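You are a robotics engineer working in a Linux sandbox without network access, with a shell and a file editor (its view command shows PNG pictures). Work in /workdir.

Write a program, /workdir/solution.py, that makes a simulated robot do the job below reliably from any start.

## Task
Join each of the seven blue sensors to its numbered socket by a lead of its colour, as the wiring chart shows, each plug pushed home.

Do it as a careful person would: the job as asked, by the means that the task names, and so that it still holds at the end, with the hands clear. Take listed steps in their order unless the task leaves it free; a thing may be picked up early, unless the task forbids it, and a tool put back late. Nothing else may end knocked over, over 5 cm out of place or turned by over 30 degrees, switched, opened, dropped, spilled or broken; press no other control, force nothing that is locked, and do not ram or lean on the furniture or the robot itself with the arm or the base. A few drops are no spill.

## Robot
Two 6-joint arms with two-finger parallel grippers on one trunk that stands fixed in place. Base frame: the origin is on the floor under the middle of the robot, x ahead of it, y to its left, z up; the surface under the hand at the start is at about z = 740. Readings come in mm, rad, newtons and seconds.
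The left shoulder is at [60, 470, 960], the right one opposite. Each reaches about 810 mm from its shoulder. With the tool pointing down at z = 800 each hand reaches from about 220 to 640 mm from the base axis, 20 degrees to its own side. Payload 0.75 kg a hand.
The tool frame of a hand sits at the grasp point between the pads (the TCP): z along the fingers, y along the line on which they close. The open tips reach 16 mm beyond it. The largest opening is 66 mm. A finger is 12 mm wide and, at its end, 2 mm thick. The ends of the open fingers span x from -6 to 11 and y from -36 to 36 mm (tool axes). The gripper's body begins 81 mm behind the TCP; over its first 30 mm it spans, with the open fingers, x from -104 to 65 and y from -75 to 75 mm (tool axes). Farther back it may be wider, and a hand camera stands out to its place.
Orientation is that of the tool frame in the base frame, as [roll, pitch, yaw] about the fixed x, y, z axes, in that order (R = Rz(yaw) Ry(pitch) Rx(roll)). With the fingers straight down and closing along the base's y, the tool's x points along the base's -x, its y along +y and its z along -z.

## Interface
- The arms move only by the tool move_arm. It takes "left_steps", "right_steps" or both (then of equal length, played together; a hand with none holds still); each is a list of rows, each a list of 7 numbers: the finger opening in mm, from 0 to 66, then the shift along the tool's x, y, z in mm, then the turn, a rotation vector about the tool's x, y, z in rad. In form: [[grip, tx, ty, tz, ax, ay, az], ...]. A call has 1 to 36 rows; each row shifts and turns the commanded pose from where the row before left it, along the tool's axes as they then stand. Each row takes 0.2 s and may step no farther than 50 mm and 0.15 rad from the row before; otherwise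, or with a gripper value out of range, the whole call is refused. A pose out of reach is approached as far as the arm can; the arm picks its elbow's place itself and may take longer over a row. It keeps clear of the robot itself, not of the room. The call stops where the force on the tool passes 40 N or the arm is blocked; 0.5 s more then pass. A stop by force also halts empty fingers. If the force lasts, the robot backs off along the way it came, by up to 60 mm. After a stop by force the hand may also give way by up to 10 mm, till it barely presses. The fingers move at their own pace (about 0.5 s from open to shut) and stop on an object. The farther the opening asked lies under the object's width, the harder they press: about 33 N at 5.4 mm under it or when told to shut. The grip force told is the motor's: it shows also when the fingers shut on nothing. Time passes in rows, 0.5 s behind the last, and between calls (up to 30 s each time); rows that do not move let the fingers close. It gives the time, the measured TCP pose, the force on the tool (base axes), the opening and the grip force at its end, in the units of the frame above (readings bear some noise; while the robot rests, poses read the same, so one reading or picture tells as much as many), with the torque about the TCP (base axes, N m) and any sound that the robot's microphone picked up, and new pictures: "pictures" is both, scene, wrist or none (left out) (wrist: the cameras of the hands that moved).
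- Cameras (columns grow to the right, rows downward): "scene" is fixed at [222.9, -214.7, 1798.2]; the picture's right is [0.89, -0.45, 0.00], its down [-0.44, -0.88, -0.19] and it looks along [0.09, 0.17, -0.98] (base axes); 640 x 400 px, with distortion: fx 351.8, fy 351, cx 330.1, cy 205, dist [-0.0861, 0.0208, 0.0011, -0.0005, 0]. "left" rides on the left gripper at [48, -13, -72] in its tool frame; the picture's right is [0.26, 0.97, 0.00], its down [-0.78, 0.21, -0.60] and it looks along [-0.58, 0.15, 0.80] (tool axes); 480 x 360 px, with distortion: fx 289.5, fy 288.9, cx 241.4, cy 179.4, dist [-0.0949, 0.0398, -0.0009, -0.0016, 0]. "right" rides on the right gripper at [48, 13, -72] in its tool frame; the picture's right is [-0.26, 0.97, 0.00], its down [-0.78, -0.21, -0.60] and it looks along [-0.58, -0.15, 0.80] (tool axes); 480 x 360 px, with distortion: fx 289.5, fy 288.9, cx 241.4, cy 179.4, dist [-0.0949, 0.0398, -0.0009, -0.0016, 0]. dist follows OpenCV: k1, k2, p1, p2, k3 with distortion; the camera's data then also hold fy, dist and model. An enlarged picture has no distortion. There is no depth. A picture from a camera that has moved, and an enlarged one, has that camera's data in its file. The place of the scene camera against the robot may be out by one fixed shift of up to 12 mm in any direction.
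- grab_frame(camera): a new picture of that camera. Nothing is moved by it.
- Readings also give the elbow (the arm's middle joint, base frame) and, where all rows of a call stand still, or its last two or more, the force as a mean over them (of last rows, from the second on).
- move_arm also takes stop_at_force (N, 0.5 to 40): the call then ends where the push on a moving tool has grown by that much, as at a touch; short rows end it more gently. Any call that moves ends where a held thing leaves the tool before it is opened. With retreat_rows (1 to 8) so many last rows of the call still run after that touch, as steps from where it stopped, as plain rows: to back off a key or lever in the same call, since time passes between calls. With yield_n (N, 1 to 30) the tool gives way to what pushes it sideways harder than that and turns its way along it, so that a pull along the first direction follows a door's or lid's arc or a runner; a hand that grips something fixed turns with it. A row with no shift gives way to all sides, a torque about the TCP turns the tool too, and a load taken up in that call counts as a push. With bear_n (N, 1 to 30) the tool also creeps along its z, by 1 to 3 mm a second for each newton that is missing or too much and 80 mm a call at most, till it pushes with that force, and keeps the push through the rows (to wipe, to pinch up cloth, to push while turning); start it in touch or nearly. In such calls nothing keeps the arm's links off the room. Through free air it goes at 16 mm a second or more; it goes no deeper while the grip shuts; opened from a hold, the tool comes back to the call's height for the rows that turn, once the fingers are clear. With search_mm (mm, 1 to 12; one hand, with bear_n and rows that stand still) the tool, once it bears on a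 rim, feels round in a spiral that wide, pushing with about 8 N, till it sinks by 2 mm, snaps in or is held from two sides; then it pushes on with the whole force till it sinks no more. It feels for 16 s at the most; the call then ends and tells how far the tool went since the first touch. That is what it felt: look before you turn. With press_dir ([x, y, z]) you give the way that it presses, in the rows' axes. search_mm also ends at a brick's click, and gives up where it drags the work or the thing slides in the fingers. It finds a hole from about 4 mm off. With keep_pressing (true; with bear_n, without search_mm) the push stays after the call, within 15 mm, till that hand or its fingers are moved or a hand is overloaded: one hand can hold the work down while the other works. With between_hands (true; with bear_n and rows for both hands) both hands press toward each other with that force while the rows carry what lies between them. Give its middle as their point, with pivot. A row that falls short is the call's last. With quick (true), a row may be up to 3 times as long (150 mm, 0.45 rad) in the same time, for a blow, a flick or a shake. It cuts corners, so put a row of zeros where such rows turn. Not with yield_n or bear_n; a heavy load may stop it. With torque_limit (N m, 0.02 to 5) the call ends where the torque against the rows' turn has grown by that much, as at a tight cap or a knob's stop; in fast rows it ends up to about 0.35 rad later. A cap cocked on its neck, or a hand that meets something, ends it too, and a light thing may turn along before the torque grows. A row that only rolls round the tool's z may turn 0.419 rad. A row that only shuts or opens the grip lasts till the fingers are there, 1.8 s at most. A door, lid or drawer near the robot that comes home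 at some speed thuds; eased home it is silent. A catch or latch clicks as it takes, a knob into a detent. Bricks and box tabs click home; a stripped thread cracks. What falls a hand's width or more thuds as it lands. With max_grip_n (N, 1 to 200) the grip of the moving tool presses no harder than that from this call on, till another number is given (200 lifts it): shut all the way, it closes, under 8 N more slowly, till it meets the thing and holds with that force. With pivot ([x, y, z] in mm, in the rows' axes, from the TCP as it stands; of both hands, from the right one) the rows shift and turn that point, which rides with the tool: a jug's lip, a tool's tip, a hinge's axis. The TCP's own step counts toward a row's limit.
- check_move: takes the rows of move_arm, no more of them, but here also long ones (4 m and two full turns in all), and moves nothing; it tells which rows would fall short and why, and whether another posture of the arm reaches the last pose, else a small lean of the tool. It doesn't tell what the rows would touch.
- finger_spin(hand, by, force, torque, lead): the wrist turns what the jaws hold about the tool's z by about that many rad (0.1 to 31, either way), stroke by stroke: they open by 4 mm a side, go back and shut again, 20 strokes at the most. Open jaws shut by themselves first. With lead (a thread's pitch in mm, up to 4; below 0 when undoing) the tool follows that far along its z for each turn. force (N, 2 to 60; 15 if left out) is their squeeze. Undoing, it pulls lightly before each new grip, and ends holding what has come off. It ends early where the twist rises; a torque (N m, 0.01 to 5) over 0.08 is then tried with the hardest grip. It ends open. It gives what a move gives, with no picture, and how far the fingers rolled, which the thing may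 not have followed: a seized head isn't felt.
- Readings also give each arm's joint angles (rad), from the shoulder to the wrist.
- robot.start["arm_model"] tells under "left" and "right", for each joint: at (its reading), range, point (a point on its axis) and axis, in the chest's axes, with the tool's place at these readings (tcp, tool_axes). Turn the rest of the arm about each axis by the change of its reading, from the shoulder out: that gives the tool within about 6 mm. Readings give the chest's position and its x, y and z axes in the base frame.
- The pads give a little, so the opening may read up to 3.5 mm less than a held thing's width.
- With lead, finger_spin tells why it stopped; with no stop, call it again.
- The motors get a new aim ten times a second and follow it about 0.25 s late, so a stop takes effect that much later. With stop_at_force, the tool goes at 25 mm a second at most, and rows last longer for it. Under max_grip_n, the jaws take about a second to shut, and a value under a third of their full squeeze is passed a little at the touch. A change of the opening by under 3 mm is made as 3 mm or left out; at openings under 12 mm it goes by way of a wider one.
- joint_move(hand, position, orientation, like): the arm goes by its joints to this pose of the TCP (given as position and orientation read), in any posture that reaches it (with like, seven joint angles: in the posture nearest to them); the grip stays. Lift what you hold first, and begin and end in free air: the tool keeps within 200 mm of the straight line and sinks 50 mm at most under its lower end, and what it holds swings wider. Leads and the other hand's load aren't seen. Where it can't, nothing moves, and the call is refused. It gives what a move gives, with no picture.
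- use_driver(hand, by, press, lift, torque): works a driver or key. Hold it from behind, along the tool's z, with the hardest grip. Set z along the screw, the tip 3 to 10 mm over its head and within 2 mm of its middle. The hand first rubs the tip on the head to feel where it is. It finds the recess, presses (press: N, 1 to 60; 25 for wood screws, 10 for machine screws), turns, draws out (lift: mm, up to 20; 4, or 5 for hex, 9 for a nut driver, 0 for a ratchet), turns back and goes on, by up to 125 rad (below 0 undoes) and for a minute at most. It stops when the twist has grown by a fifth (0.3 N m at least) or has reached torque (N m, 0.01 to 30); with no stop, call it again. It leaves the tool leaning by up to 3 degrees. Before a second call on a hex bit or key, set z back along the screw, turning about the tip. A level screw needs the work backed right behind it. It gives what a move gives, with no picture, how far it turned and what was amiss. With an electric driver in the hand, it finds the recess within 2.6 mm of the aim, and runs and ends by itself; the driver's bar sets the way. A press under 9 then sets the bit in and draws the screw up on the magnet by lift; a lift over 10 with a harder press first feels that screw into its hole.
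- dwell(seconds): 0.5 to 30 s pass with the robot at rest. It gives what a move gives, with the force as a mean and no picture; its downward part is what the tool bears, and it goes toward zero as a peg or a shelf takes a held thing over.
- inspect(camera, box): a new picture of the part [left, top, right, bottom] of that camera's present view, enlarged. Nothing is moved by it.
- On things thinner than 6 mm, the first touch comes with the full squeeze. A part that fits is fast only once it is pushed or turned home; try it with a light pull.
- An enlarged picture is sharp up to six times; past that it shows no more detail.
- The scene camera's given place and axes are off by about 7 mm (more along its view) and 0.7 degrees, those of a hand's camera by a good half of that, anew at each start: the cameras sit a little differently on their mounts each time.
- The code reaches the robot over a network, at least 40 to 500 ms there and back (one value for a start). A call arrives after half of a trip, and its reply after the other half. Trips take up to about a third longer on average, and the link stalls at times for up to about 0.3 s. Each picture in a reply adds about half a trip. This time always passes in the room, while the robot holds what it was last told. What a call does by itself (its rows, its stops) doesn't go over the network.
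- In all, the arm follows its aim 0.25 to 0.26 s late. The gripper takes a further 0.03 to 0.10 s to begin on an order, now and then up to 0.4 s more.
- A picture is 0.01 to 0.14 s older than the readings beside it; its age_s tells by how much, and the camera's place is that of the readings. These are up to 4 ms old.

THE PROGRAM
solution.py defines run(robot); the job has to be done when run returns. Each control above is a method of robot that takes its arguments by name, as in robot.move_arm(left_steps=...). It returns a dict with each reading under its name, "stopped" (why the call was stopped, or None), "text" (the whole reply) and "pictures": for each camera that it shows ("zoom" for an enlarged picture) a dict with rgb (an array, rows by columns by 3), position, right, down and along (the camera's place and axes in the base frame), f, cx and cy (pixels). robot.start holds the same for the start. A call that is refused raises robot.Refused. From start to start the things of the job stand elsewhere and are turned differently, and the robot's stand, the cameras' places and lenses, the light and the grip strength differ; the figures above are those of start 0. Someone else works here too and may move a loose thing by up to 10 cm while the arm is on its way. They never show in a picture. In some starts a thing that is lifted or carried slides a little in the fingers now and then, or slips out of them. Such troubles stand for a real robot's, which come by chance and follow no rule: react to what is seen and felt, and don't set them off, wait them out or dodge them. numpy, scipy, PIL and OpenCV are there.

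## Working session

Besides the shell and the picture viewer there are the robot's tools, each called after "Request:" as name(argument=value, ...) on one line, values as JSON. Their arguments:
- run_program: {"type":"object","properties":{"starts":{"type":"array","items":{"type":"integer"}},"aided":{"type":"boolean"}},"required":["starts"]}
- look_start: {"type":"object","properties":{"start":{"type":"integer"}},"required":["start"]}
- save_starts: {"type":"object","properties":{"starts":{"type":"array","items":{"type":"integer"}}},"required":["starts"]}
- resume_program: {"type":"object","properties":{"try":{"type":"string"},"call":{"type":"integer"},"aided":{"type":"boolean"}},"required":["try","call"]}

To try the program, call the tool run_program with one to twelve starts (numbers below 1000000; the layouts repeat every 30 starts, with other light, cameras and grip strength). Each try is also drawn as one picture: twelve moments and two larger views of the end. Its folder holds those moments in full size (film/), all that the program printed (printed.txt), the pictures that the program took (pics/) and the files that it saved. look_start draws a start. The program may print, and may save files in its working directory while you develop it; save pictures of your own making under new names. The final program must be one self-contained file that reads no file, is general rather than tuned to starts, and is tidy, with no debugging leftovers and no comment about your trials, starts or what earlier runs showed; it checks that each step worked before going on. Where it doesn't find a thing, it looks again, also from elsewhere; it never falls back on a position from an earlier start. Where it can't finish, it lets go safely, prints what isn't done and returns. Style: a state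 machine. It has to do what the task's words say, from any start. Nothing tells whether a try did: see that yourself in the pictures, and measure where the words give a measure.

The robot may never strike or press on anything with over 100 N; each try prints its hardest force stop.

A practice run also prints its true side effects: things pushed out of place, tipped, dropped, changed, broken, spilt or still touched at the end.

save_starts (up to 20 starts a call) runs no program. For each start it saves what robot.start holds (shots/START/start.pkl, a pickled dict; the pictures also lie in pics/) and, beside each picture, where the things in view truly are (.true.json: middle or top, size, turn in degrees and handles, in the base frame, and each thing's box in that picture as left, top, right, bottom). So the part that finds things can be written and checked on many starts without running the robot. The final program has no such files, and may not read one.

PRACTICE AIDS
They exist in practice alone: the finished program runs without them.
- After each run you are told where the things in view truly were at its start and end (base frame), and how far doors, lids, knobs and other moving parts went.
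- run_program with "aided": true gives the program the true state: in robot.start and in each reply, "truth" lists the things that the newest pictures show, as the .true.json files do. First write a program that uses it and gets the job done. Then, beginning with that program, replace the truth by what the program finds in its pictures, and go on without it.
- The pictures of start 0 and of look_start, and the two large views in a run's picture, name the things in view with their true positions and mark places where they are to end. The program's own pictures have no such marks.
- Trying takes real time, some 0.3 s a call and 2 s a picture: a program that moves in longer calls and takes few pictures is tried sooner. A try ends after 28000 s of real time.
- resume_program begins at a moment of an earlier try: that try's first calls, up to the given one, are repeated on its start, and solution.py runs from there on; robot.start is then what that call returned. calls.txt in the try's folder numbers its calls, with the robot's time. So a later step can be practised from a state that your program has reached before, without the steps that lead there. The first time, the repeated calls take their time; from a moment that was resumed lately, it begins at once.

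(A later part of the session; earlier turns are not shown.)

Request:
run_program(starts=[245,275,280,281,261,253,254,255,256,257,258,259])

```text
start 245: the program ran to its end; ended at 1453 s after 836 calls; force stops 0; side effects: none; picture: runs/066_start245/film.png
truly, at the start (base frame, mm): yellow sensor lead middle [268.0, 257.0, 743.0]; yellow plug middle [252.0, 142.0, 747.0], turned -9.0 degrees; yellow plug middle [292.0, 143.0, 747.0], turned -165.0 degrees; yellow sensor lead middle [319.0, -331.0, 745.0]; yellow plug middle [257.0, -232.0, 747.0], turned -161.0 degrees; yellow plug middle [295.0, -219.0, 747.0], turned 19.0 degrees; orange sensor lead middle [288.0, 154.0, 747.0]; orange plug middle [233.0, 62.0, 747.0], turned 18.0 degrees; orange plug middle [271.0, 75.0, 747.0], turned -161.0 degrees; black sensor lead middle [345.0, -428.0, 743.0]; black plug middle [322.0, -314.0, 747.0], turned -179.0 degrees; black plug middle [362.0, -312.0, 747.0], turned 4.0 degrees; orange sensor lead middle [441.0, 249.0, 743.0]; orange plug middle [407.0, 138.0, 747.0], turned -8.0 degrees; orange plug middle [447.0, 133.0, 747.0], turned 174.0 degrees; black sensor lead middle [538.0, 224.0, 743.0]
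truly, at the end (base frame, mm): yellow sensor lead middle [421.0, -226.0, 910.0]; yellow plug middle [485.0, -232.0, 811.0], turned -53.0 degrees; yellow plug middle [369.0, -188.0, 797.0], turned -104.0 degrees; yellow sensor lead middle [444.0, -41.0, 902.0]; yellow plug middle [370.0, -56.0, 797.0], turned -101.0 degrees; yellow plug middle [485.0, 32.0, 811.0], turned -133.0 degrees; orange sensor lead middle [442.0, -158.0, 893.0]; orange plug middle [369.0, -232.0, 797.0], turned 103.0 degrees; orange plug middle [485.0, -144.0, 811.0], turned 130.0 degrees; black sensor lead middle [402.0, -166.0, 896.0]; black plug middle [369.0, -100.0, 797.0], turned -98.0 degrees; black plug middle [485.0, -188.0, 811.0], turned 87.0 degrees; orange sensor lead middle [434.0, -114.0, 909.0]; orange plug middle [369.0, -144.0, 797.0], turned 74.0 degrees; orange plug middle [485.0, -56.0, 811.0], turned 134.0 degrees; black sensor lead middle [441.0, -31.0, 903.0]
plug_socket: the plug has turned so in the fingers that the hand has no room
done [2, 3, 1, 0, 4, 5, 6] t1452#836 1356

start 275: the program ran to its end; ended at 1773 s after 831 calls; force stops 0; side effects: none; picture: runs/066_start275/film.png
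truly, at the start (base frame, mm): yellow sensor lead middle [268.0, 257.0, 743.0]; yellow plug middle [252.0, 142.0, 747.0], turned -9.0 degrees; yellow plug middle [292.0, 143.0, 747.0], turned -165.0 degrees; yellow sensor lead middle [319.0, -331.0, 745.0]; yellow plug middle [257.0, -232.0, 747.0], turned -161.0 degrees; yellow plug middle [295.0, -219.0, 747.0], turned 19.0 degrees; orange sensor lead middle [288.0, 154.0, 747.0]; orange plug middle [233.0, 62.0, 747.0], turned 18.0 degrees; orange plug middle [271.0, 75.0, 747.0], turned -161.0 degrees; black sensor lead middle [345.0, -428.0, 743.0]; black plug middle [322.0, -314.0, 747.0], turned -179.0 degrees; black plug middle [362.0, -312.0, 747.0], turned 4.0 degrees; orange sensor lead middle [441.0, 249.0, 743.0]; orange plug middle [407.0, 138.0, 747.0], turned -8.0 degrees; orange plug middle [447.0, 133.0, 747.0], turned 174.0 degrees; black sensor lead middle [538.0, 224.0, 743.0]
truly, at the end (base frame, mm): yellow sensor lead middle [421.0, -228.0, 910.0]; yellow plug middle [485.0, -232.0, 811.0], turned -53.0 degrees; yellow plug middle [369.0, -188.0, 797.0], turned -108.0 degrees; yellow sensor lead middle [414.0, 44.0, 827.0]; yellow plug middle [485.0, 31.0, 811.0], turned 83.0 degrees; yellow plug middle [369.0, -56.0, 797.0], turned 80.0 degrees; orange sensor lead middle [444.0, -161.0, 890.0]; orange plug middle [369.0, -232.0, 797.0], turned 95.0 degrees; orange plug middle [485.0, -144.0, 811.0], turned 146.0 degrees; black sensor lead middle [448.0, -18.0, 894.0]; black plug middle [485.0, -100.0, 811.0], turned 85.0 degrees; black plug middle [369.0, -12.0, 797.0], turned 77.0 degrees; orange sensor lead middle [438.0, -117.0, 907.0]; orange plug middle [369.0, -144.0, 797.0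], turned 93.0 degrees; orange plug middle [485.0, -56.0, 811.0], turned 131.0 degrees; black sensor lead middle [442.0, -118.0, 902.0]
plug_socket: the plug has turned so in the fingers that the hand has no room
done [0, 1, 2, 3, 4, 5, 6] t1772#831 1456

start 280: the program ran to its end; ended at 1558 s after 782 calls; force stops 0; side effects: none; picture: runs/066_start280/film.png
truly, at the start (base frame, mm): yellow sensor lead middle [276.0, 285.0, 743.0]; yellow plug middle [252.0, 172.0, 747.0], turned -3.0 degrees; yellow plug middle [292.0, 170.0, 747.0], turned 179.0 degrees; yellow sensor lead middle [319.0, -396.0, 743.0]; yellow plug middle [257.0, -297.0, 747.0], turned -160.0 degrees; yellow plug middle [294.0, -283.0, 747.0], turned 23.0 degrees; orange sensor lead middle [344.0, 238.0, 743.0]; orange plug middle [332.0, 123.0, 747.0], turned 3.0 degrees; orange plug middle [372.0, 126.0, 747.0], turned -175.0 degrees; black sensor lead middle [340.0, -477.0, 745.0]; black plug middle [375.0, -367.0, 747.0], turned 154.0 degrees; black plug middle [415.0, -385.0, 747.0], turned 150.0 degrees; orange sensor lead middle [429.0, 243.0, 743.0]; orange plug middle [407.0, 129.0, 747.0], turned -2.0 degrees; orange plug middle [447.0, 129.0, 747.0], turned -180.0 degrees; black sensor lead middle [588.0, 235.0, 743.0]
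truly, at the end (base frame, mm): yellow sensor lead middle [438.0, 49.0, 857.0]; yellow plug middle [369.0, 32.0, 797.0], turned 102.0 degrees; yellow plug middle [485.0, -12.0, 811.0], turned -85.0 degrees; yellow sensor lead middle [444.0, -38.0, 902.0]; yellow plug middle [369.0, -56.0, 797.0], turned -92.0 degrees; yellow plug middle [485.0, 32.0, 811.0], turned -140.0 degrees; orange sensor lead middle [421.0, -186.0, 911.0]; orange plug middle [485.0, -144.0, 811.0], turned -42.0 degrees; orange plug middle [369.0, -232.0, 797.0], turned -104.0 degrees; black sensor lead middle [403.0, -163.0, 899.0]; black plug middle [369.0, -100.0, 797.0], turned -108.0 degrees; black plug middle [485.0, -188.0, 811.0], turned 86.0 degrees; orange sensor lead middle [433.0, -113.0, 910.0]; orange plug middle [369.0, -144.0, 797.0], turned 70.0 degrees; orange plug middle [485.0, -56.0, 811.0], turned 133.0 degrees; black sensor lead middle [441.0, -32.0, 903.0]
done [2, 3, 1, 0, 4, 5, 6] t1557#782 1427

start 281: the program ran to its end; ended at 1484 s after 791 calls; force stops 0; side effects: none; picture: runs/066_start281/film.png
truly, at the start (base frame, mm): yellow sensor lead middle [216.0, 297.0, 743.0]; yellow plug middle [194.0, 188.0, 747.0], turned 2.0 degrees; yellow plug middle [245.0, 179.0, 747.0], turned 8.0 degrees; yellow sensor lead middle [345.0, -431.0, 745.0]; yellow plug middle [282.0, -328.0, 747.0], turned -157.0 degrees; yellow plug middle [357.0, -313.0, 748.0], turned -149.0 degrees; orange sensor lead middle [263.0, 303.0, 746.0]; orange plug middle [315.0, 200.0, 747.0], turned -145.0 degrees; orange plug middle [346.0, 222.0, 747.0], turned -144.0 degrees; black sensor lead middle [344.0, -418.0, 746.0]; black plug middle [389.0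, -309.0, 747.0], turned -29.0 degrees; black plug middle [424.0, -335.0, 747.0], turned -35.0 degrees; orange sensor lead middle [436.0, 300.0, 743.0]; orange plug middle [407.0, 188.0, 747.0], turned -6.0 degrees; orange plug middle [447.0, 185.0, 747.0], turned 176.0 degrees; black sensor lead middle [567.0, 333.0, 743.0]
truly, at the end (base frame, mm): yellow sensor lead middle [432.0, -161.0, 911.0]; yellow plug middle [485.0, -182.0, 811.0], turned -25.0 degrees; yellow plug middle [369.0, -138.0, 797.0], turned -146.0 degrees; yellow sensor lead middle [434.0, 75.0, 910.0]; yellow plug middle [369.0, 82.0, 797.0], turned -93.0 degrees; yellow plug middle [485.0, 38.0, 811.0], turned -128.0 degrees; orange sensor lead middle [433.0, -153.0, 909.0]; orange plug middle [485.0, -94.0, 811.0], turned -32.0 degrees; orange plug middle [369.0, -182.0, 797.0], turned -105.0 degrees; black sensor lead middle [450.0, -55.0, 886.0]; black plug middle [370.0, -50.0, 797.0], turned 168.0 degrees; black plug middle [485.0, -138.0, 811.0], turned 36.0 degrees; orange sensor lead middle [436.0, -73.0, 907.0]; orange plug middle [485.0, -6.0, 811.0], turned -47.0 degrees; orange plug middle [369.0, -94.0, 797.0], turned -106.0 degrees; black sensor lead middle [441.0, 18.0, 901.0]
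done [2, 3, 1, 0, 4, 5, 6] t1484#791 1357

start 261: the program ran to its end; ended at 1424 s after 823 calls; force stops 0; side effects: none; picture: runs/066_start261/film.png
truly, at the start (base frame, mm): yellow sensor lead middle [273.0, 403.0, 744.0]; yellow plug middle [213.0, 306.0, 747.0], turned -18.0 degrees; yellow plug middle [260.0, 284.0, 748.0], turned 35.0 degrees; yellow sensor lead middle [321.0, -313.0, 743.0]; yellow plug middle [274.0, -207.0, 747.0], turned -167.0 degrees; yellow plug middle [313.0, -197.0, 747.0], turned 15.0 degrees; orange sensor lead middle [280.0, 276.0, 745.0]; orange plug middle [231.0, 176.0, 747.0], turned 16.0 degrees; orange plug middle [268.0, 192.0, 747.0], turned -156.0 degrees; black sensor lead middle [395.0, -312.0, 743.0]; black plug middle [391.0, -196.0, 747.0], turned 172.0 degrees; black plug middle [430.0, -201.0, 747.0], turned -7.0 degrees; orange sensor lead middle [323.0, 375.0, 745.0]; orange plug middle [361.0, 271.0, 747.0], turned 33.0 degrees; orange plug middle [402.0, 284.0, 747.0], turned 35.0 degrees; black sensor lead middle [426.0, 382.0, 743.0]
truly, at the end (base frame, mm): yellow sensor lead middle [458.0, 89.0, 869.0]; yellow plug middle [485.0, 182.0, 811.0], turned -84.0 degrees; yellow plug middle [369.0, 94.0, 797.0], turned -74.0 degrees; yellow sensor lead middle [440.0, -20.0, 899.0]; yellow plug middle [485.0, -82.0, 811.0], turned 78.0 degrees; yellow plug middle [370.0, -38.0, 797.0], turned 81.0 degrees; orange sensor lead middle [404.0, -1.0, 836.0]; orange plug middle [485.0, 5.0, 811.0], turned 36.0 degrees; orange plug middle [370.0, -81.0, 797.0], turned 154.0 degrees; black sensor lead middle [438.0, 110.0, 909.0]; black plug middle [485.0, 50.0, 811.0],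 turned 21.0 degrees; black plug middle [369.0, 138.0, 797.0], turned 116.0 degrees; orange sensor lead middle [468.0, 20.0, 874.0]; orange plug middle [369.0, 6.0, 797.0], turned 106.0 degrees; orange plug middle [485.0, 94.0, 811.0], turned -99.0 degrees; black sensor lead middle [433.0, 17.0, 907.0]
plug_socket: the plug has turned so in the fingers that the hand has no room
done [3, 2, 1, 0, 4, 5, 6] t1424#823 1358

start 253: the program ran to its end; ended at 2348 s after 1499 calls; force stops 0; side effects: none; picture: runs/066_start253/film.png
truly, at the start (base frame, mm): yellow sensor lead middle [303.0, 278.0, 742.0]; yellow plug middle [344.0, 171.0, 747.0], turned 29.0 degrees; yellow plug middle [376.0, 188.0, 747.0], turned 32.0 degrees; yellow sensor lead middle [344.0, -420.0, 743.0]; yellow plug middle [330.0, -304.0, 747.0], turned 176.0 degrees; yellow plug middle [370.0, -306.0, 747.0], turned -3.0 degrees; orange sensor lead middle [328.0, 199.0, 744.0]; orange plug middle [349.0, 89.0, 747.0], turned -157.0 degrees; orange plug middle [388.0, 96.0, 747.0], turned -158.0 degrees; black sensor lead middle [350.0, -307.0, 745.0]; black plug middle [350.0, -192.0, 747.0], turned 171.0 degrees; black plug middle [390.0, -198.0, 747.0], turned 171.0 degrees; orange sensor lead middle [539.0, 301.0, 743.0]; orange plug middle [503.0, 191.0, 747.0], turned -9.0 degrees; orange plug middle [542.0, 186.0, 747.0], turned 173.0 degrees; black sensor lead middle [656.0, 272.0, 743.0]
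truly, at the end (base frame, mm): yellow sensor lead middle [535.0, -127.0, 899.0]; yellow plug middle [585.0, -182.0, 811.0], turned -13.0 degrees; yellow plug middle [469.0, -138.0, 797.0], turned -116.0 degrees; yellow sensor lead middle [529.0, 48.0, 911.0]; yellow plug middle [585.0, 82.0, 811.0], turned 51.0 degrees; yellow plug middle [470.0, -6.0, 797.0], turned 103.0 degrees; orange sensor lead middle [561.0, -165.0, 838.0]; orange plug middle [585.0, -94.0, 811.0], turned 144.0 degrees; orange plug middle [470.0, -182.0, 797.0], turned 49.0 degrees; black sensor lead middle [556.0, 30.0, 888.0]; black plug middle [585.0, -50.0, 811.0], turned 85.0 degrees; black plug middle [469.0, 38.0, 797.0], turned 79.0 degrees; orange sensor lead middle [531.0, -64.0, 910.0]; orange plug middle [469.0, -94.0, 797.0], turned 79.0 degrees; orange plug middle [585.0, -6.0, 811.0], turned 123.0 degrees; black sensor lead middle [537.0, -80.0, 906.0]
plug_sensor: the plug doesn't go home
plug_sensor: the plug doesn't go home
plug_sensor: the plug doesn't go home
plug_sensor: the plug has shifted in the fingers
done [2, 1, 3, 4, 0, 5, 6] t2348#1499 2640

start 254: the program ran to its end; ended at 1437 s after 753 calls; force stops 0; side effects: none; picture: runs/066_start254/film.png
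truly, at the start (base frame, mm): yellow sensor lead middle [296.0, 300.0, 749.0]; yellow plug middle [271.0, 189.0, 747.0], turned 176.0 degrees; yellow plug middle [311.0, 185.0, 747.0], turned 175.0 degrees; yellow sensor lead middle [289.0, -327.0, 745.0]; yellow plug middle [288.0, -215.0, 748.0], turned -35.0 degrees; yellow plug middle [333.0, -222.0, 747.0], turned 154.0 degrees; orange sensor lead middle [314.0, 368.0, 743.0]; orange plug middle [328.0, 253.0, 747.0], turned -157.0 degrees; orange plug middle [367.0, 265.0, 747.0], turned -162.0 degrees; black sensor lead middle [408.0, -281.0, 743.0]; black plug middle [421.0, -166.0, 747.0], turned 167.0 degrees; black plug middle [459.0, -176.0, 747.0], turned -17.0 degrees; orange sensor lead middle [431.0, 382.0, 743.0]; orange plug middle [410.0, 268.0, 747.0], turned -2.0 degrees; orange plug middle [450.0, 267.0, 747.0], turned -180.0 degrees; black sensor lead middle [533.0, 416.0, 743.0]
truly, at the end (base frame, mm): yellow sensor lead middle [453.0, -77.0, 824.0]; yellow plug middle [419.0, -38.0, 797.0], turned -71.0 degrees; yellow plug middle [535.0, -82.0, 811.0], turned -67.0 degrees; yellow sensor lead middle [486.0, 121.0, 908.0]; yellow plug middle [419.0, 94.0, 797.0], turned -86.0 degrees; yellow plug middle [535.0, 182.0, 811.0], turned -135.0 degrees; orange sensor lead middle [510.0, 12.0, 882.0]; orange plug middle [535.0, 94.0, 811.0], turned -85.0 degrees; orange plug middle [419.0, 6.0, 797.0], turned -49.0 degrees; black sensor lead middle [486.0, 114.0, 909.0]; black plug middle [535.0, 50.0, 811.0], turned 36.0 degrees; black plug middle [419.0, 138.0, 797.0], turned 130.0 degrees; orange sensor lead middle [488.0, -61.0, 905.0]; orange plug middle [419.0, -82.0, 797.0],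 turned 82.0 degrees; orange plug middle [535.0, 6.0, 811.0], turned 132.0 degrees; black sensor lead middle [491.0, 29.0, 904.0]
done [3, 4, 5, 6, 2, 1, 0] t1436#753 1215

start 255: the program ran to its end; ended at 1464 s after 823 calls; force stops 0; side effects: none; picture: runs/066_start255/film.png
truly, at the start (base frame, mm): yellow sensor lead middle [339.0, 270.0, 743.0]; yellow plug middle [345.0, 155.0, 747.0], turned 12.0 degrees; yellow plug middle [384.0, 164.0, 747.0], turned -166.0 degrees; yellow sensor lead middle [367.0, -383.0, 743.0]; yellow plug middle [344.0, -269.0, 747.0], turned -180.0 degrees; yellow plug middle [384.0, -268.0, 747.0], turned 2.0 degrees; orange sensor lead middle [417.0, 251.0, 745.0]; orange plug middle [416.0, 137.0, 749.0], turned 53.0 degrees; orange plug middle [458.0, 149.0, 747.0], turned -153.0 degrees; black sensor lead middle [505.0, -500.0, 743.0]; black plug middle [481.0, -386.0, 747.0], turned -179.0 degrees; black plug middle [521.0, -385.0, 747.0], turned 3.0 degrees; orange sensor lead middle [533.0, 251.0, 743.0]; orange plug middle [512.0, 139.0, 747.0], turned -2.0 degrees; orange plug middle [550.0, 135.0, 747.0], turned -177.0 degrees; black sensor lead middle [678.0, 227.0, 743.0]
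truly, at the end (base frame, mm): yellow sensor lead middle [530.0, 8.0, 912.0]; yellow plug middle [585.0, -12.0, 811.0], turned -61.0 degrees; yellow plug middle [470.0, 32.0, 797.0], turned -95.0 degrees; yellow sensor lead middle [504.0, -237.0, 899.0]; yellow plug middle [469.0, -188.0, 797.0], turned -108.0 degrees; yellow plug middle [585.0, -232.0, 811.0], turned 88.0 degrees; orange sensor lead middle [531.0, -193.0, 911.0]; orange plug middle [469.0, -232.0, 797.0], turned 87.0 degrees; orange plug middle [585.0, -144.0, 811.0], turned 138.0 degrees; black sensor lead middle [502.0, -92.0, 846.0]; black plug middle [470.0, -12.0, 797.0], turned -104.0 degrees; black plug middle [585.0, -100.0, 811.0], turned 82.0 degrees; orange sensor lead middle [533.0, -109.0, 910.0]; orange plug middle [469.0, -144.0, 797.0], turned 86.0 degrees; orange plug middle [585.0, -56.0, 811.0], turned 133.0 degrees; black sensor lead middle [540.0, -120.0, 903.0]
done [0, 1, 2, 3, 4, 5, 6] t1464#823 1258

start 256: the program ran to its end; ended at 1323 s after 733 calls; force stops 0; side effects: none; picture: runs/066_start256/film.png
truly, at the start (base frame, mm): yellow sensor lead middle [345.0, 271.0, 743.0]; yellow plug middle [297.0, 180.0, 747.0], turned -41.0 degrees; yellow plug middle [328.0, 155.0, 747.0], turned -43.0 degrees; yellow sensor lead middle [306.0, -288.0, 743.0]; yellow plug middle [280.0, -174.0, 747.0], turned -178.0 degrees; yellow plug middle [320.0, -172.0, 747.0], turned 4.0 degrees; orange sensor lead middle [421.0, 380.0, 743.0]; orange plug middle [366.0, 278.0, 747.0], turned 163.0 degrees; orange plug middle [404.0, 265.0, 747.0], turned 162.0 degrees; black sensor lead middle [425.0, -329.0, 743.0]; black plug middle [416.0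, -213.0, 747.0], turned 174.0 degrees; black plug middle [456.0, -216.0, 747.0], turned -5.0 degrees; orange sensor lead middle [488.0, 341.0, 743.0]; orange plug middle [458.0, 230.0, 747.0], turned -6.0 degrees; orange plug middle [497.0, 226.0, 747.0], turned 175.0 degrees; black sensor lead middle [617.0, 337.0, 743.0]
truly, at the end (base frame, mm): yellow sensor lead middle [518.0, 51.0, 853.0]; yellow plug middle [535.0, 132.0, 811.0], turned -100.0 degrees; yellow plug middle [419.0, 44.0, 797.0], turned -17.0 degrees; yellow sensor lead middle [455.0, -143.0, 890.0]; yellow plug middle [419.0, -88.0, 797.0], turned -104.0 degrees; yellow plug middle [535.0, -132.0, 811.0], turned 83.0 degrees; orange sensor lead middle [472.0, -85.0, 912.0]; orange plug middle [419.0, -132.0, 797.0], turned 90.0 degrees; orange plug middle [535.0, -45.0, 811.0], turned 128.0 degrees; black sensor lead middle [457.0, -59.0, 902.0]; black plug middle [419.0, 0.0, 797.0], turned -106.0 degrees; black plug middle [535.0, -88.0, 811.0], turned 86.0 degrees; orange sensor lead middle [520.0, -27.0, 847.0]; orange plug middle [535.0, 44.0, 811.0], turned -102.0 degrees; orange plug middle [420.0, -44.0, 797.0], turned -67.0 degrees; black sensor lead middle [457.0, -14.0, 850.0]
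done [3, 2, 1, 0, 4, 5, 6] t1323#733 1166

start 257: the program ran to its end; ended at 1310 s after 785 calls; force stops 0; side effects: none; picture: runs/066_start257/film.png
truly, at the start (base frame, mm): yellow sensor lead middle [334.0, 270.0, 743.0]; yellow plug middle [315.0, 156.0, 747.0], turned 0.0 degrees; yellow plug middle [355.0, 156.0, 747.0], turned -179.0 degrees; yellow sensor lead middle [439.0, -352.0, 750.0]; yellow plug middle [362.0, -266.0, 747.0], turned -150.0 degrees; yellow plug middle [396.0, -246.0, 747.0], turned 30.0 degrees; orange sensor lead middle [430.0, 271.0, 745.0]; orange plug middle [398.0, 163.0, 749.0], turned 38.0 degrees; orange plug middle [439.0, 161.0, 747.0], turned -170.0 degrees; black sensor lead middle [403.0, -442.0, 743.0]; black plug middle [427.0, -329.0, 747.0], turned 148.0 degrees; black plug middle [464.0, -343.0, 747.0], turned -21.0 degrees; orange sensor lead middle [525.0, 251.0, 743.0]; orange plug middle [505.0, 137.0, 747.0], turned 0.0 degrees; orange plug middle [545.0, 136.0, 747.0], turned -178.0 degrees; black sensor lead middle [591.0, 254.0, 743.0]
truly, at the end (base frame, mm): yellow sensor lead middle [530.0, -203.0, 911.0]; yellow plug middle [585.0, -232.0, 811.0], turned -22.0 degrees; yellow plug middle [469.0, -188.0, 797.0], turned -135.0 degrees; yellow sensor lead middle [550.0, 57.0, 884.0]; yellow plug middle [585.0, -12.0, 811.0], turned 60.0 degrees; yellow plug middle [470.0, 32.0, 797.0], turned 87.0 degrees; orange sensor lead middle [533.0, -202.0, 909.0]; orange plug middle [585.0, -144.0, 811.0], turned -24.0 degrees; orange plug middle [469.0, -232.0, 797.0], turned -103.0 degrees; black sensor lead middle [552.0, -109.0, 887.0]; black plug middle [470.0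, -100.0, 797.0], turned 137.0 degrees; black plug middle [585.0, -188.0, 811.0], turned 45.0 degrees; orange sensor lead middle [532.0, -110.0, 910.0]; orange plug middle [469.0, -144.0, 797.0], turned 100.0 degrees; orange plug middle [585.0, -56.0, 811.0], turned 131.0 degrees; black sensor lead middle [541.0, -32.0, 903.0]
done [0, 1, 2, 3, 4, 5, 6] t1310#785 1194

start 258: the program ran to its end; ended at 1415 s after 809 calls; force stops 0; side effects: none; picture: runs/066_start258/film.png
truly, at the start (base frame, mm): yellow sensor lead middle [382.0, 247.0, 743.0]; yellow plug middle [336.0, 141.0, 747.0], turned -15.0 degrees; yellow plug middle [375.0, 131.0, 747.0], turned 167.0 degrees; yellow sensor lead middle [374.0, -392.0, 743.0]; yellow plug middle [398.0, -279.0, 747.0], turned 157.0 degrees; yellow plug middle [435.0, -294.0, 747.0], turned -21.0 degrees; orange sensor lead middle [445.0, 304.0, 743.0]; orange plug middle [424.0, 191.0, 747.0], turned -2.0 degrees; orange plug middle [464.0, 190.0, 747.0], turned -180.0 degrees; black sensor lead middle [453.0, -433.0, 743.0]; black plug middle [487.0, -322.0, 747.0], turned 152.0 degrees; black plug middle [523.0, -340.0, 747.0], turned -26.0 degrees; orange sensor lead middle [559.0, 314.0, 743.0]; orange plug middle [507.0, 211.0, 747.0], turned -18.0 degrees; orange plug middle [545.0, 199.0, 747.0], turned 164.0 degrees; black sensor lead middle [660.0, 317.0, 743.0]
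truly, at the end (base frame, mm): yellow sensor lead middle [542.0, 11.0, 902.0]; yellow plug middle [470.0, -6.0, 797.0], turned 100.0 degrees; yellow plug middle [585.0, 82.0, 811.0], turned -84.0 degrees; yellow sensor lead middle [505.0, -191.0, 894.0]; yellow plug middle [469.0, -138.0, 797.0], turned -106.0 degrees; yellow plug middle [585.0, -182.0, 811.0], turned 87.0 degrees; orange sensor lead middle [530.0, -143.0, 910.0]; orange plug middle [585.0, -94.0, 811.0], turned -20.0 degrees; orange plug middle [469.0, -182.0, 797.0], turned -107.0 degrees; black sensor lead middle [502.0, -50.0, 821.0]; black plug middle [470.0, 38.0, 797.0], turned -104.0 degrees; black plug middle [585.0, -50.0, 811.0], turned 95.0 degrees; orange sensor lead middle [538.0, -67.0, 908.0]; orange plug middle [469.0, -94.0, 797.0], turned 79.0 degrees; orange plug middle [585.0, -7.0, 811.0], turned 123.0 degrees; black sensor lead middle [546.0, -65.0, 895.0]
done [1, 2, 3, 0, 4, 5, 6] t1414#809 1219

start 259: the program ran to its end; ended at 1476 s after 836 calls; force stops 0; side effects: none; picture: runs/066_start259/film.png
truly, at the start (base frame, mm): yellow sensor lead middle [331.0, 176.0, 743.0]; yellow plug middle [307.0, 64.0, 747.0], turned -7.0 degrees; yellow plug middle [347.0, 60.0, 747.0], turned 174.0 degrees; yellow sensor lead middle [341.0, -477.0, 743.0]; yellow plug middle [345.0, -360.0, 747.0], turned 167.0 degrees; yellow plug middle [384.0, -369.0, 747.0], turned -12.0 degrees; orange sensor lead middle [370.0, 283.0, 743.0]; orange plug middle [365.0, 167.0, 747.0], turned 6.0 degrees; orange plug middle [405.0, 172.0, 747.0], turned -172.0 degrees; black sensor lead middle [476.0, -452.0, 743.0]; black plug middle [437.0, -342.0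, 747.0], turned -171.0 degrees; black plug middle [476.0, -336.0, 747.0], turned 10.0 degrees; orange sensor lead middle [467.0, 227.0, 743.0]; orange plug middle [447.0, 113.0, 747.0], turned -1.0 degrees; orange plug middle [487.0, 113.0, 747.0], turned -179.0 degrees; black sensor lead middle [529.0, 275.0, 743.0]
truly, at the end (base frame, mm): yellow sensor lead middle [467.0, -35.0, 883.0]; yellow plug middle [419.0, 32.0, 797.0], turned 167.0 degrees; yellow plug middle [535.0, -12.0, 811.0], turned 41.0 degrees; yellow sensor lead middle [446.0, -250.0, 877.0]; yellow plug middle [420.0, -188.0, 797.0], turned -134.0 degrees; yellow plug middle [535.0, -232.0, 811.0], turned 84.0 degrees; orange sensor lead middle [482.0, -107.0, 910.0]; orange plug middle [419.0, -144.0, 797.0], turned 92.0 degrees; orange plug middle [535.0, -56.0, 811.0], turned 133.0 degrees; black sensor lead middle [450.0, -180.0, 852.0]; black plug middle [419.0, -100.0, 797.0], turned -104.0 degrees; black plug middle [535.0, -188.0, 811.0], turned 77.0 degrees; orange sensor lead middle [483.0, -198.0, 910.0]; orange plug middle [419.0, -232.0, 797.0], turned 80.0 degrees; orange plug middle [535.0, -144.0, 811.0], turned 134.0 degrees; black sensor lead middle [487.0, -35.0, 906.0]
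done [0, 1, 2, 3, 4, 5, 6] t1476#836 1268
```

```bash
cd /workdir; ./sm2 066
```

```text
066/245: s2 20,19, s3 19,16, s1 19,20, s0(c5) 19,20, s4(c5) 19,
   !plug_socket#557 the plug has turned so in the finger BACK 19, s5 19,16, s6 19,2p19,
066/253: s2(c12) R19,19, s1(c6) 19,19, s3(c6) R16,20, s4 2p20,R16, s0 19,19, s5(c4) 19,19, s6 
   !plug_sensor#778 the plug doesn't go home  
   !plug_sensor#978 the plug doesn't go home  
   !plug_sensor#1183 the plug doesn't go home  
   !plug_sensor#1391 the plug has shifted in the fingers  38p19,20,
066/254: s3 19,16, s4 19,16, s5 19,19, s6 19,19, s2 19,19, s1 16,16, s0 16,19,
066/255: s0 19,20, s1 19,20, s2 19,16, s3 20,19, s4 19,R12, s5 19,16, s6 16,3p19,
066/256: s3 19,16, s2 20,20, s1 19,19, s0 16,19, s4 19,19, s5 19,16, s6 16,19,
066/257: s0 20,19, s1 20,19, s2 19,16, s3 19,19, s4 16,19, s5 19,16, s6 16,19,
066/258: s1 19,19, s2 20,19, s3 19,2p19, s0 19,19, s4 19,2p16, s5 19,19, s6 19,19,
066/259: s0 19,19, s1 4p16,19, s2 19,19, s3 19,19, s4 19,20, s5 16,16, s6 19,R16,
066/261: s3(c37) 19,19, s2(c36) 16,20, s1 16,19, s0(c5) 16,
   !plug_socket#430 the plug has turned so in the finger BACK 19, s4 19,19, s5 19,19, s6 19,19,
066/275: s0 19,16, s1 19,R12, s2 19,20, s3 19,19, s4(c5) 16,
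   !plug_socket#542 the plug has turned so in the finger BACK 2p20, s5 19,16, s6 16,20,
066/280: s2 19,19, s3 19,19, s1 19,16, s0 19,19, s4 16,19, s5 19,16, s6 19,19,
066/281: s2(c8) 19,20, s3(c8) 16,19, s1(c8) 19,19, s0 19,19, s4(c5) 16,16, s5 16,16, s6 16,19,
```

```bash
cd /workdir; ls; wc -l src/*.py; cat mk; ./ev 066_start253 | tail -80
```

```text
__pycache__
dev.py
ed.py
ev
k1.py
k2.py
lg
log.txt
mk
o1.txt
o_new.txt
o_old.txt
old
pics
pk
plot.py
runs
shots
show.py
sm
sm2
solution.py
src
start0
sv.py
sv_old.pk
t10.py
t11.py
t12.py
t13.py
t14.py
t15.py
t16.py
t17.py
t18.py
t19.py
t20.py
t21.py
t22.py
t23.py
t3.py
t30.py
t31.py
t32.py
t33.py
t34.py
t35.py
t36.py
t37.py
t38.py
t39.py
t4.py
t40.py
t41.py
t42.py
t43.py
t5.py
t6.py
t7.py
t8.py
t9.py
util.py
v
   162 src/a_geom.py
   248 src/b_panel.py
   192 src/c_plug.py
   126 src/d_survey.py
   114 src/e_chart.py
   135 src/f_arm.py
   311 src/g_rig.py
    73 src/h_pick.py
   204 src/i_hole.py
   484 src/j_job.py
    62 src/z_dev.py
  2111 total
#!/bin/bash
# mk [0|1] [RUN CALL]: dev build; mk final: clean build
if [ "$1" = final ]; then cat src/[a-w]_*.py | grep -v '  #D$' > solution.py; else
R=""; if [ -n "$2" ]; then f=$(ls runs/$2*/c$(printf %04d $3)_*.ck | tail -1); echo $f; R=$(base64 -w0 $f); fi
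(cat src/[a-z]_*.py src/zz_*.py 2>/dev/null; echo "FULL=${1:-1}"; echo "RESUME='$R'") > solution.py; fi
python3 -m py_compile solution.py && wc -l solution.py
== plug_sensor t753#437
== hand_over t807#474
take 0.0 [0.94 0.34 0.00]
shut right 13.2 [27.6 0.44 23.0] [-0.82 0.00 -0.57]
== plug_socket t828#488
shut right 13.2 [27.8 -0.10 21.9] [-0.84 -0.00 -0.55]
== choose_lead t876#526
leads b2 y2 y2
survey 0.0 s089 y0.91 y0.91 y0.90 b0.83 y0.83 b0.80 o0.46 o0.43 b0.38 b0.37 o0.36 o0.35
CHOSE 0 left 0.0 0.0  right 66.0 yellow [368.1 -267.8 747.2] [80.0 0.00 0.00] 22 142
== pick_up t885#535
shut right 2.5 [-63.6 1.13 19.9] [0.98 0.00 -0.17]
== hang_lead t914#545
== take_hanging t938#549
take 0.1 [0.82 -0.57 0.00]
shut left 13.2 [29.9 0.14 21.6] [-0.84 -0.01 -0.54]
== plug_sensor t966#568
== hand_over t1005#592
take 0.0 [0.94 -0.34 0.00]
shut left 13.2 [26.7 -0.12 23.2] [-0.82 0.00 -0.58]
== plug_socket t1025#606
== choose_lead t1060#629
leads y2 b2
survey 4.1 s109 y0.90 b0.84 y0.83 y0.49 o0.46 b0.45 o0.44 y0.39 b0.39 b0.38 b0.38 b0.36 o0.34 o0.33
CHOSE 5 right 4.1 4.1  left 66.0 black [658.7 145.5 747.2] [58.0 15.0 -14.0] 26 93
== pick_up t1068#638
shut left 2.8 [-49.7 -2.1 47.6] [0.85 0.00 -0.53]
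== hang_lead t1104#655
== take_hanging t1132#660
take 0.1 [0.82 0.57 0.00]
shut right 13.2 [27.7 1.06 21.3] [-0.84 0.00 -0.55]
== plug_sensor t1159#676
== hand_over t1200#700
take 0.0 [0.94 0.34 0.00]
shut right 13.2 [28.2 1.27 23.2] [-0.82 -0.00 -0.57]
== plug_socket t1221#715
== choose_lead t1257#738
leads y2
survey 0.4 s129 y0.91 y0.83 o0.52 o0.51 y0.51 o0.44 y0.40 y0.39 b0.38
CHOSE 6 right 0.4 0.4  left 66.0 yellow [487.1 282.7 747.2] [80.0 0.00 0.00] 22 149
== pick_up t1265#747
shut left 2.5 [-63.1 0.61 20.2] [0.99 -0.01 -0.17]
== hang_lead t1292#759
== take_hanging t1310#762
take 0.1 [0.82 0.57 0.00]
shut right 13.2 [27.6 -0.30 22.2] [-0.84 0.00 -0.55]
== plug_sensor t1340#778
SETBACK the plug doesn't go home | l [443.0 -17.0 967.0] 2.5 r [584.0 -170.0 832.0] 13.2    p186
== recover t1566#960
== hang_lead t1570#961
== take_hanging t1582#966
take 0.1 [0.82 0.57 0.00]
shut right 13.2 [27.5 0.93 22.4] [-0.83 0.00 -0.55]
== plug_sensor t1602#978
SETBACK the plug doesn't go home | l [441.0 -19.0 970.0] 2.5 r [583.0 -170.0 831.0] 13.2    p244
== recover t1833#1163
== hang_lead t1836#1164
== take_hanging t1849#1169
take 0.1 [0.82 0.57 0.00]
shut right 12.9 [27.4 0.11 21.4] [-0.83 0.00 -0.55]
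== plug_sensor t1876#1183
SETBACK the plug doesn't go home | l [443.0 -18.0 969.0] 2.5 r [585.0 -169.0 831.0] 13.2    p303
== recover t2109#1368
== hang_lead t2112#1369
== take_hanging t2125#1374
take 0.1 [0.82 0.57 0.00]
shut right 12.9 [27.8 0.03 22.6] [-0.83 0.00 -0.56]
== plug_sensor t2156#1391
SETBACK the plug has shifted in the fingers | l [445.0 -70.0 970.0] 2.5 r [570.0 -300.0 953.0] 12.9    p318
== recover t2177#1401
== hang_lead t2177#1401
== take_hanging t2192#1406
take 0.1 [0.82 0.57 0.00]
shut right 13.2 [27.3 -0.18 22.9] [-0.83 -0.00 -0.55]
== plug_sensor t2213#1418
== hand_over t2278#1458
take 0.0 [0.94 0.34 0.00]
shut right 13.4 [28.3 1.03 23.5] [-0.81 0.00 -0.58]
== plug_socket t2302#1472
== choose_lead t2339#1496
```

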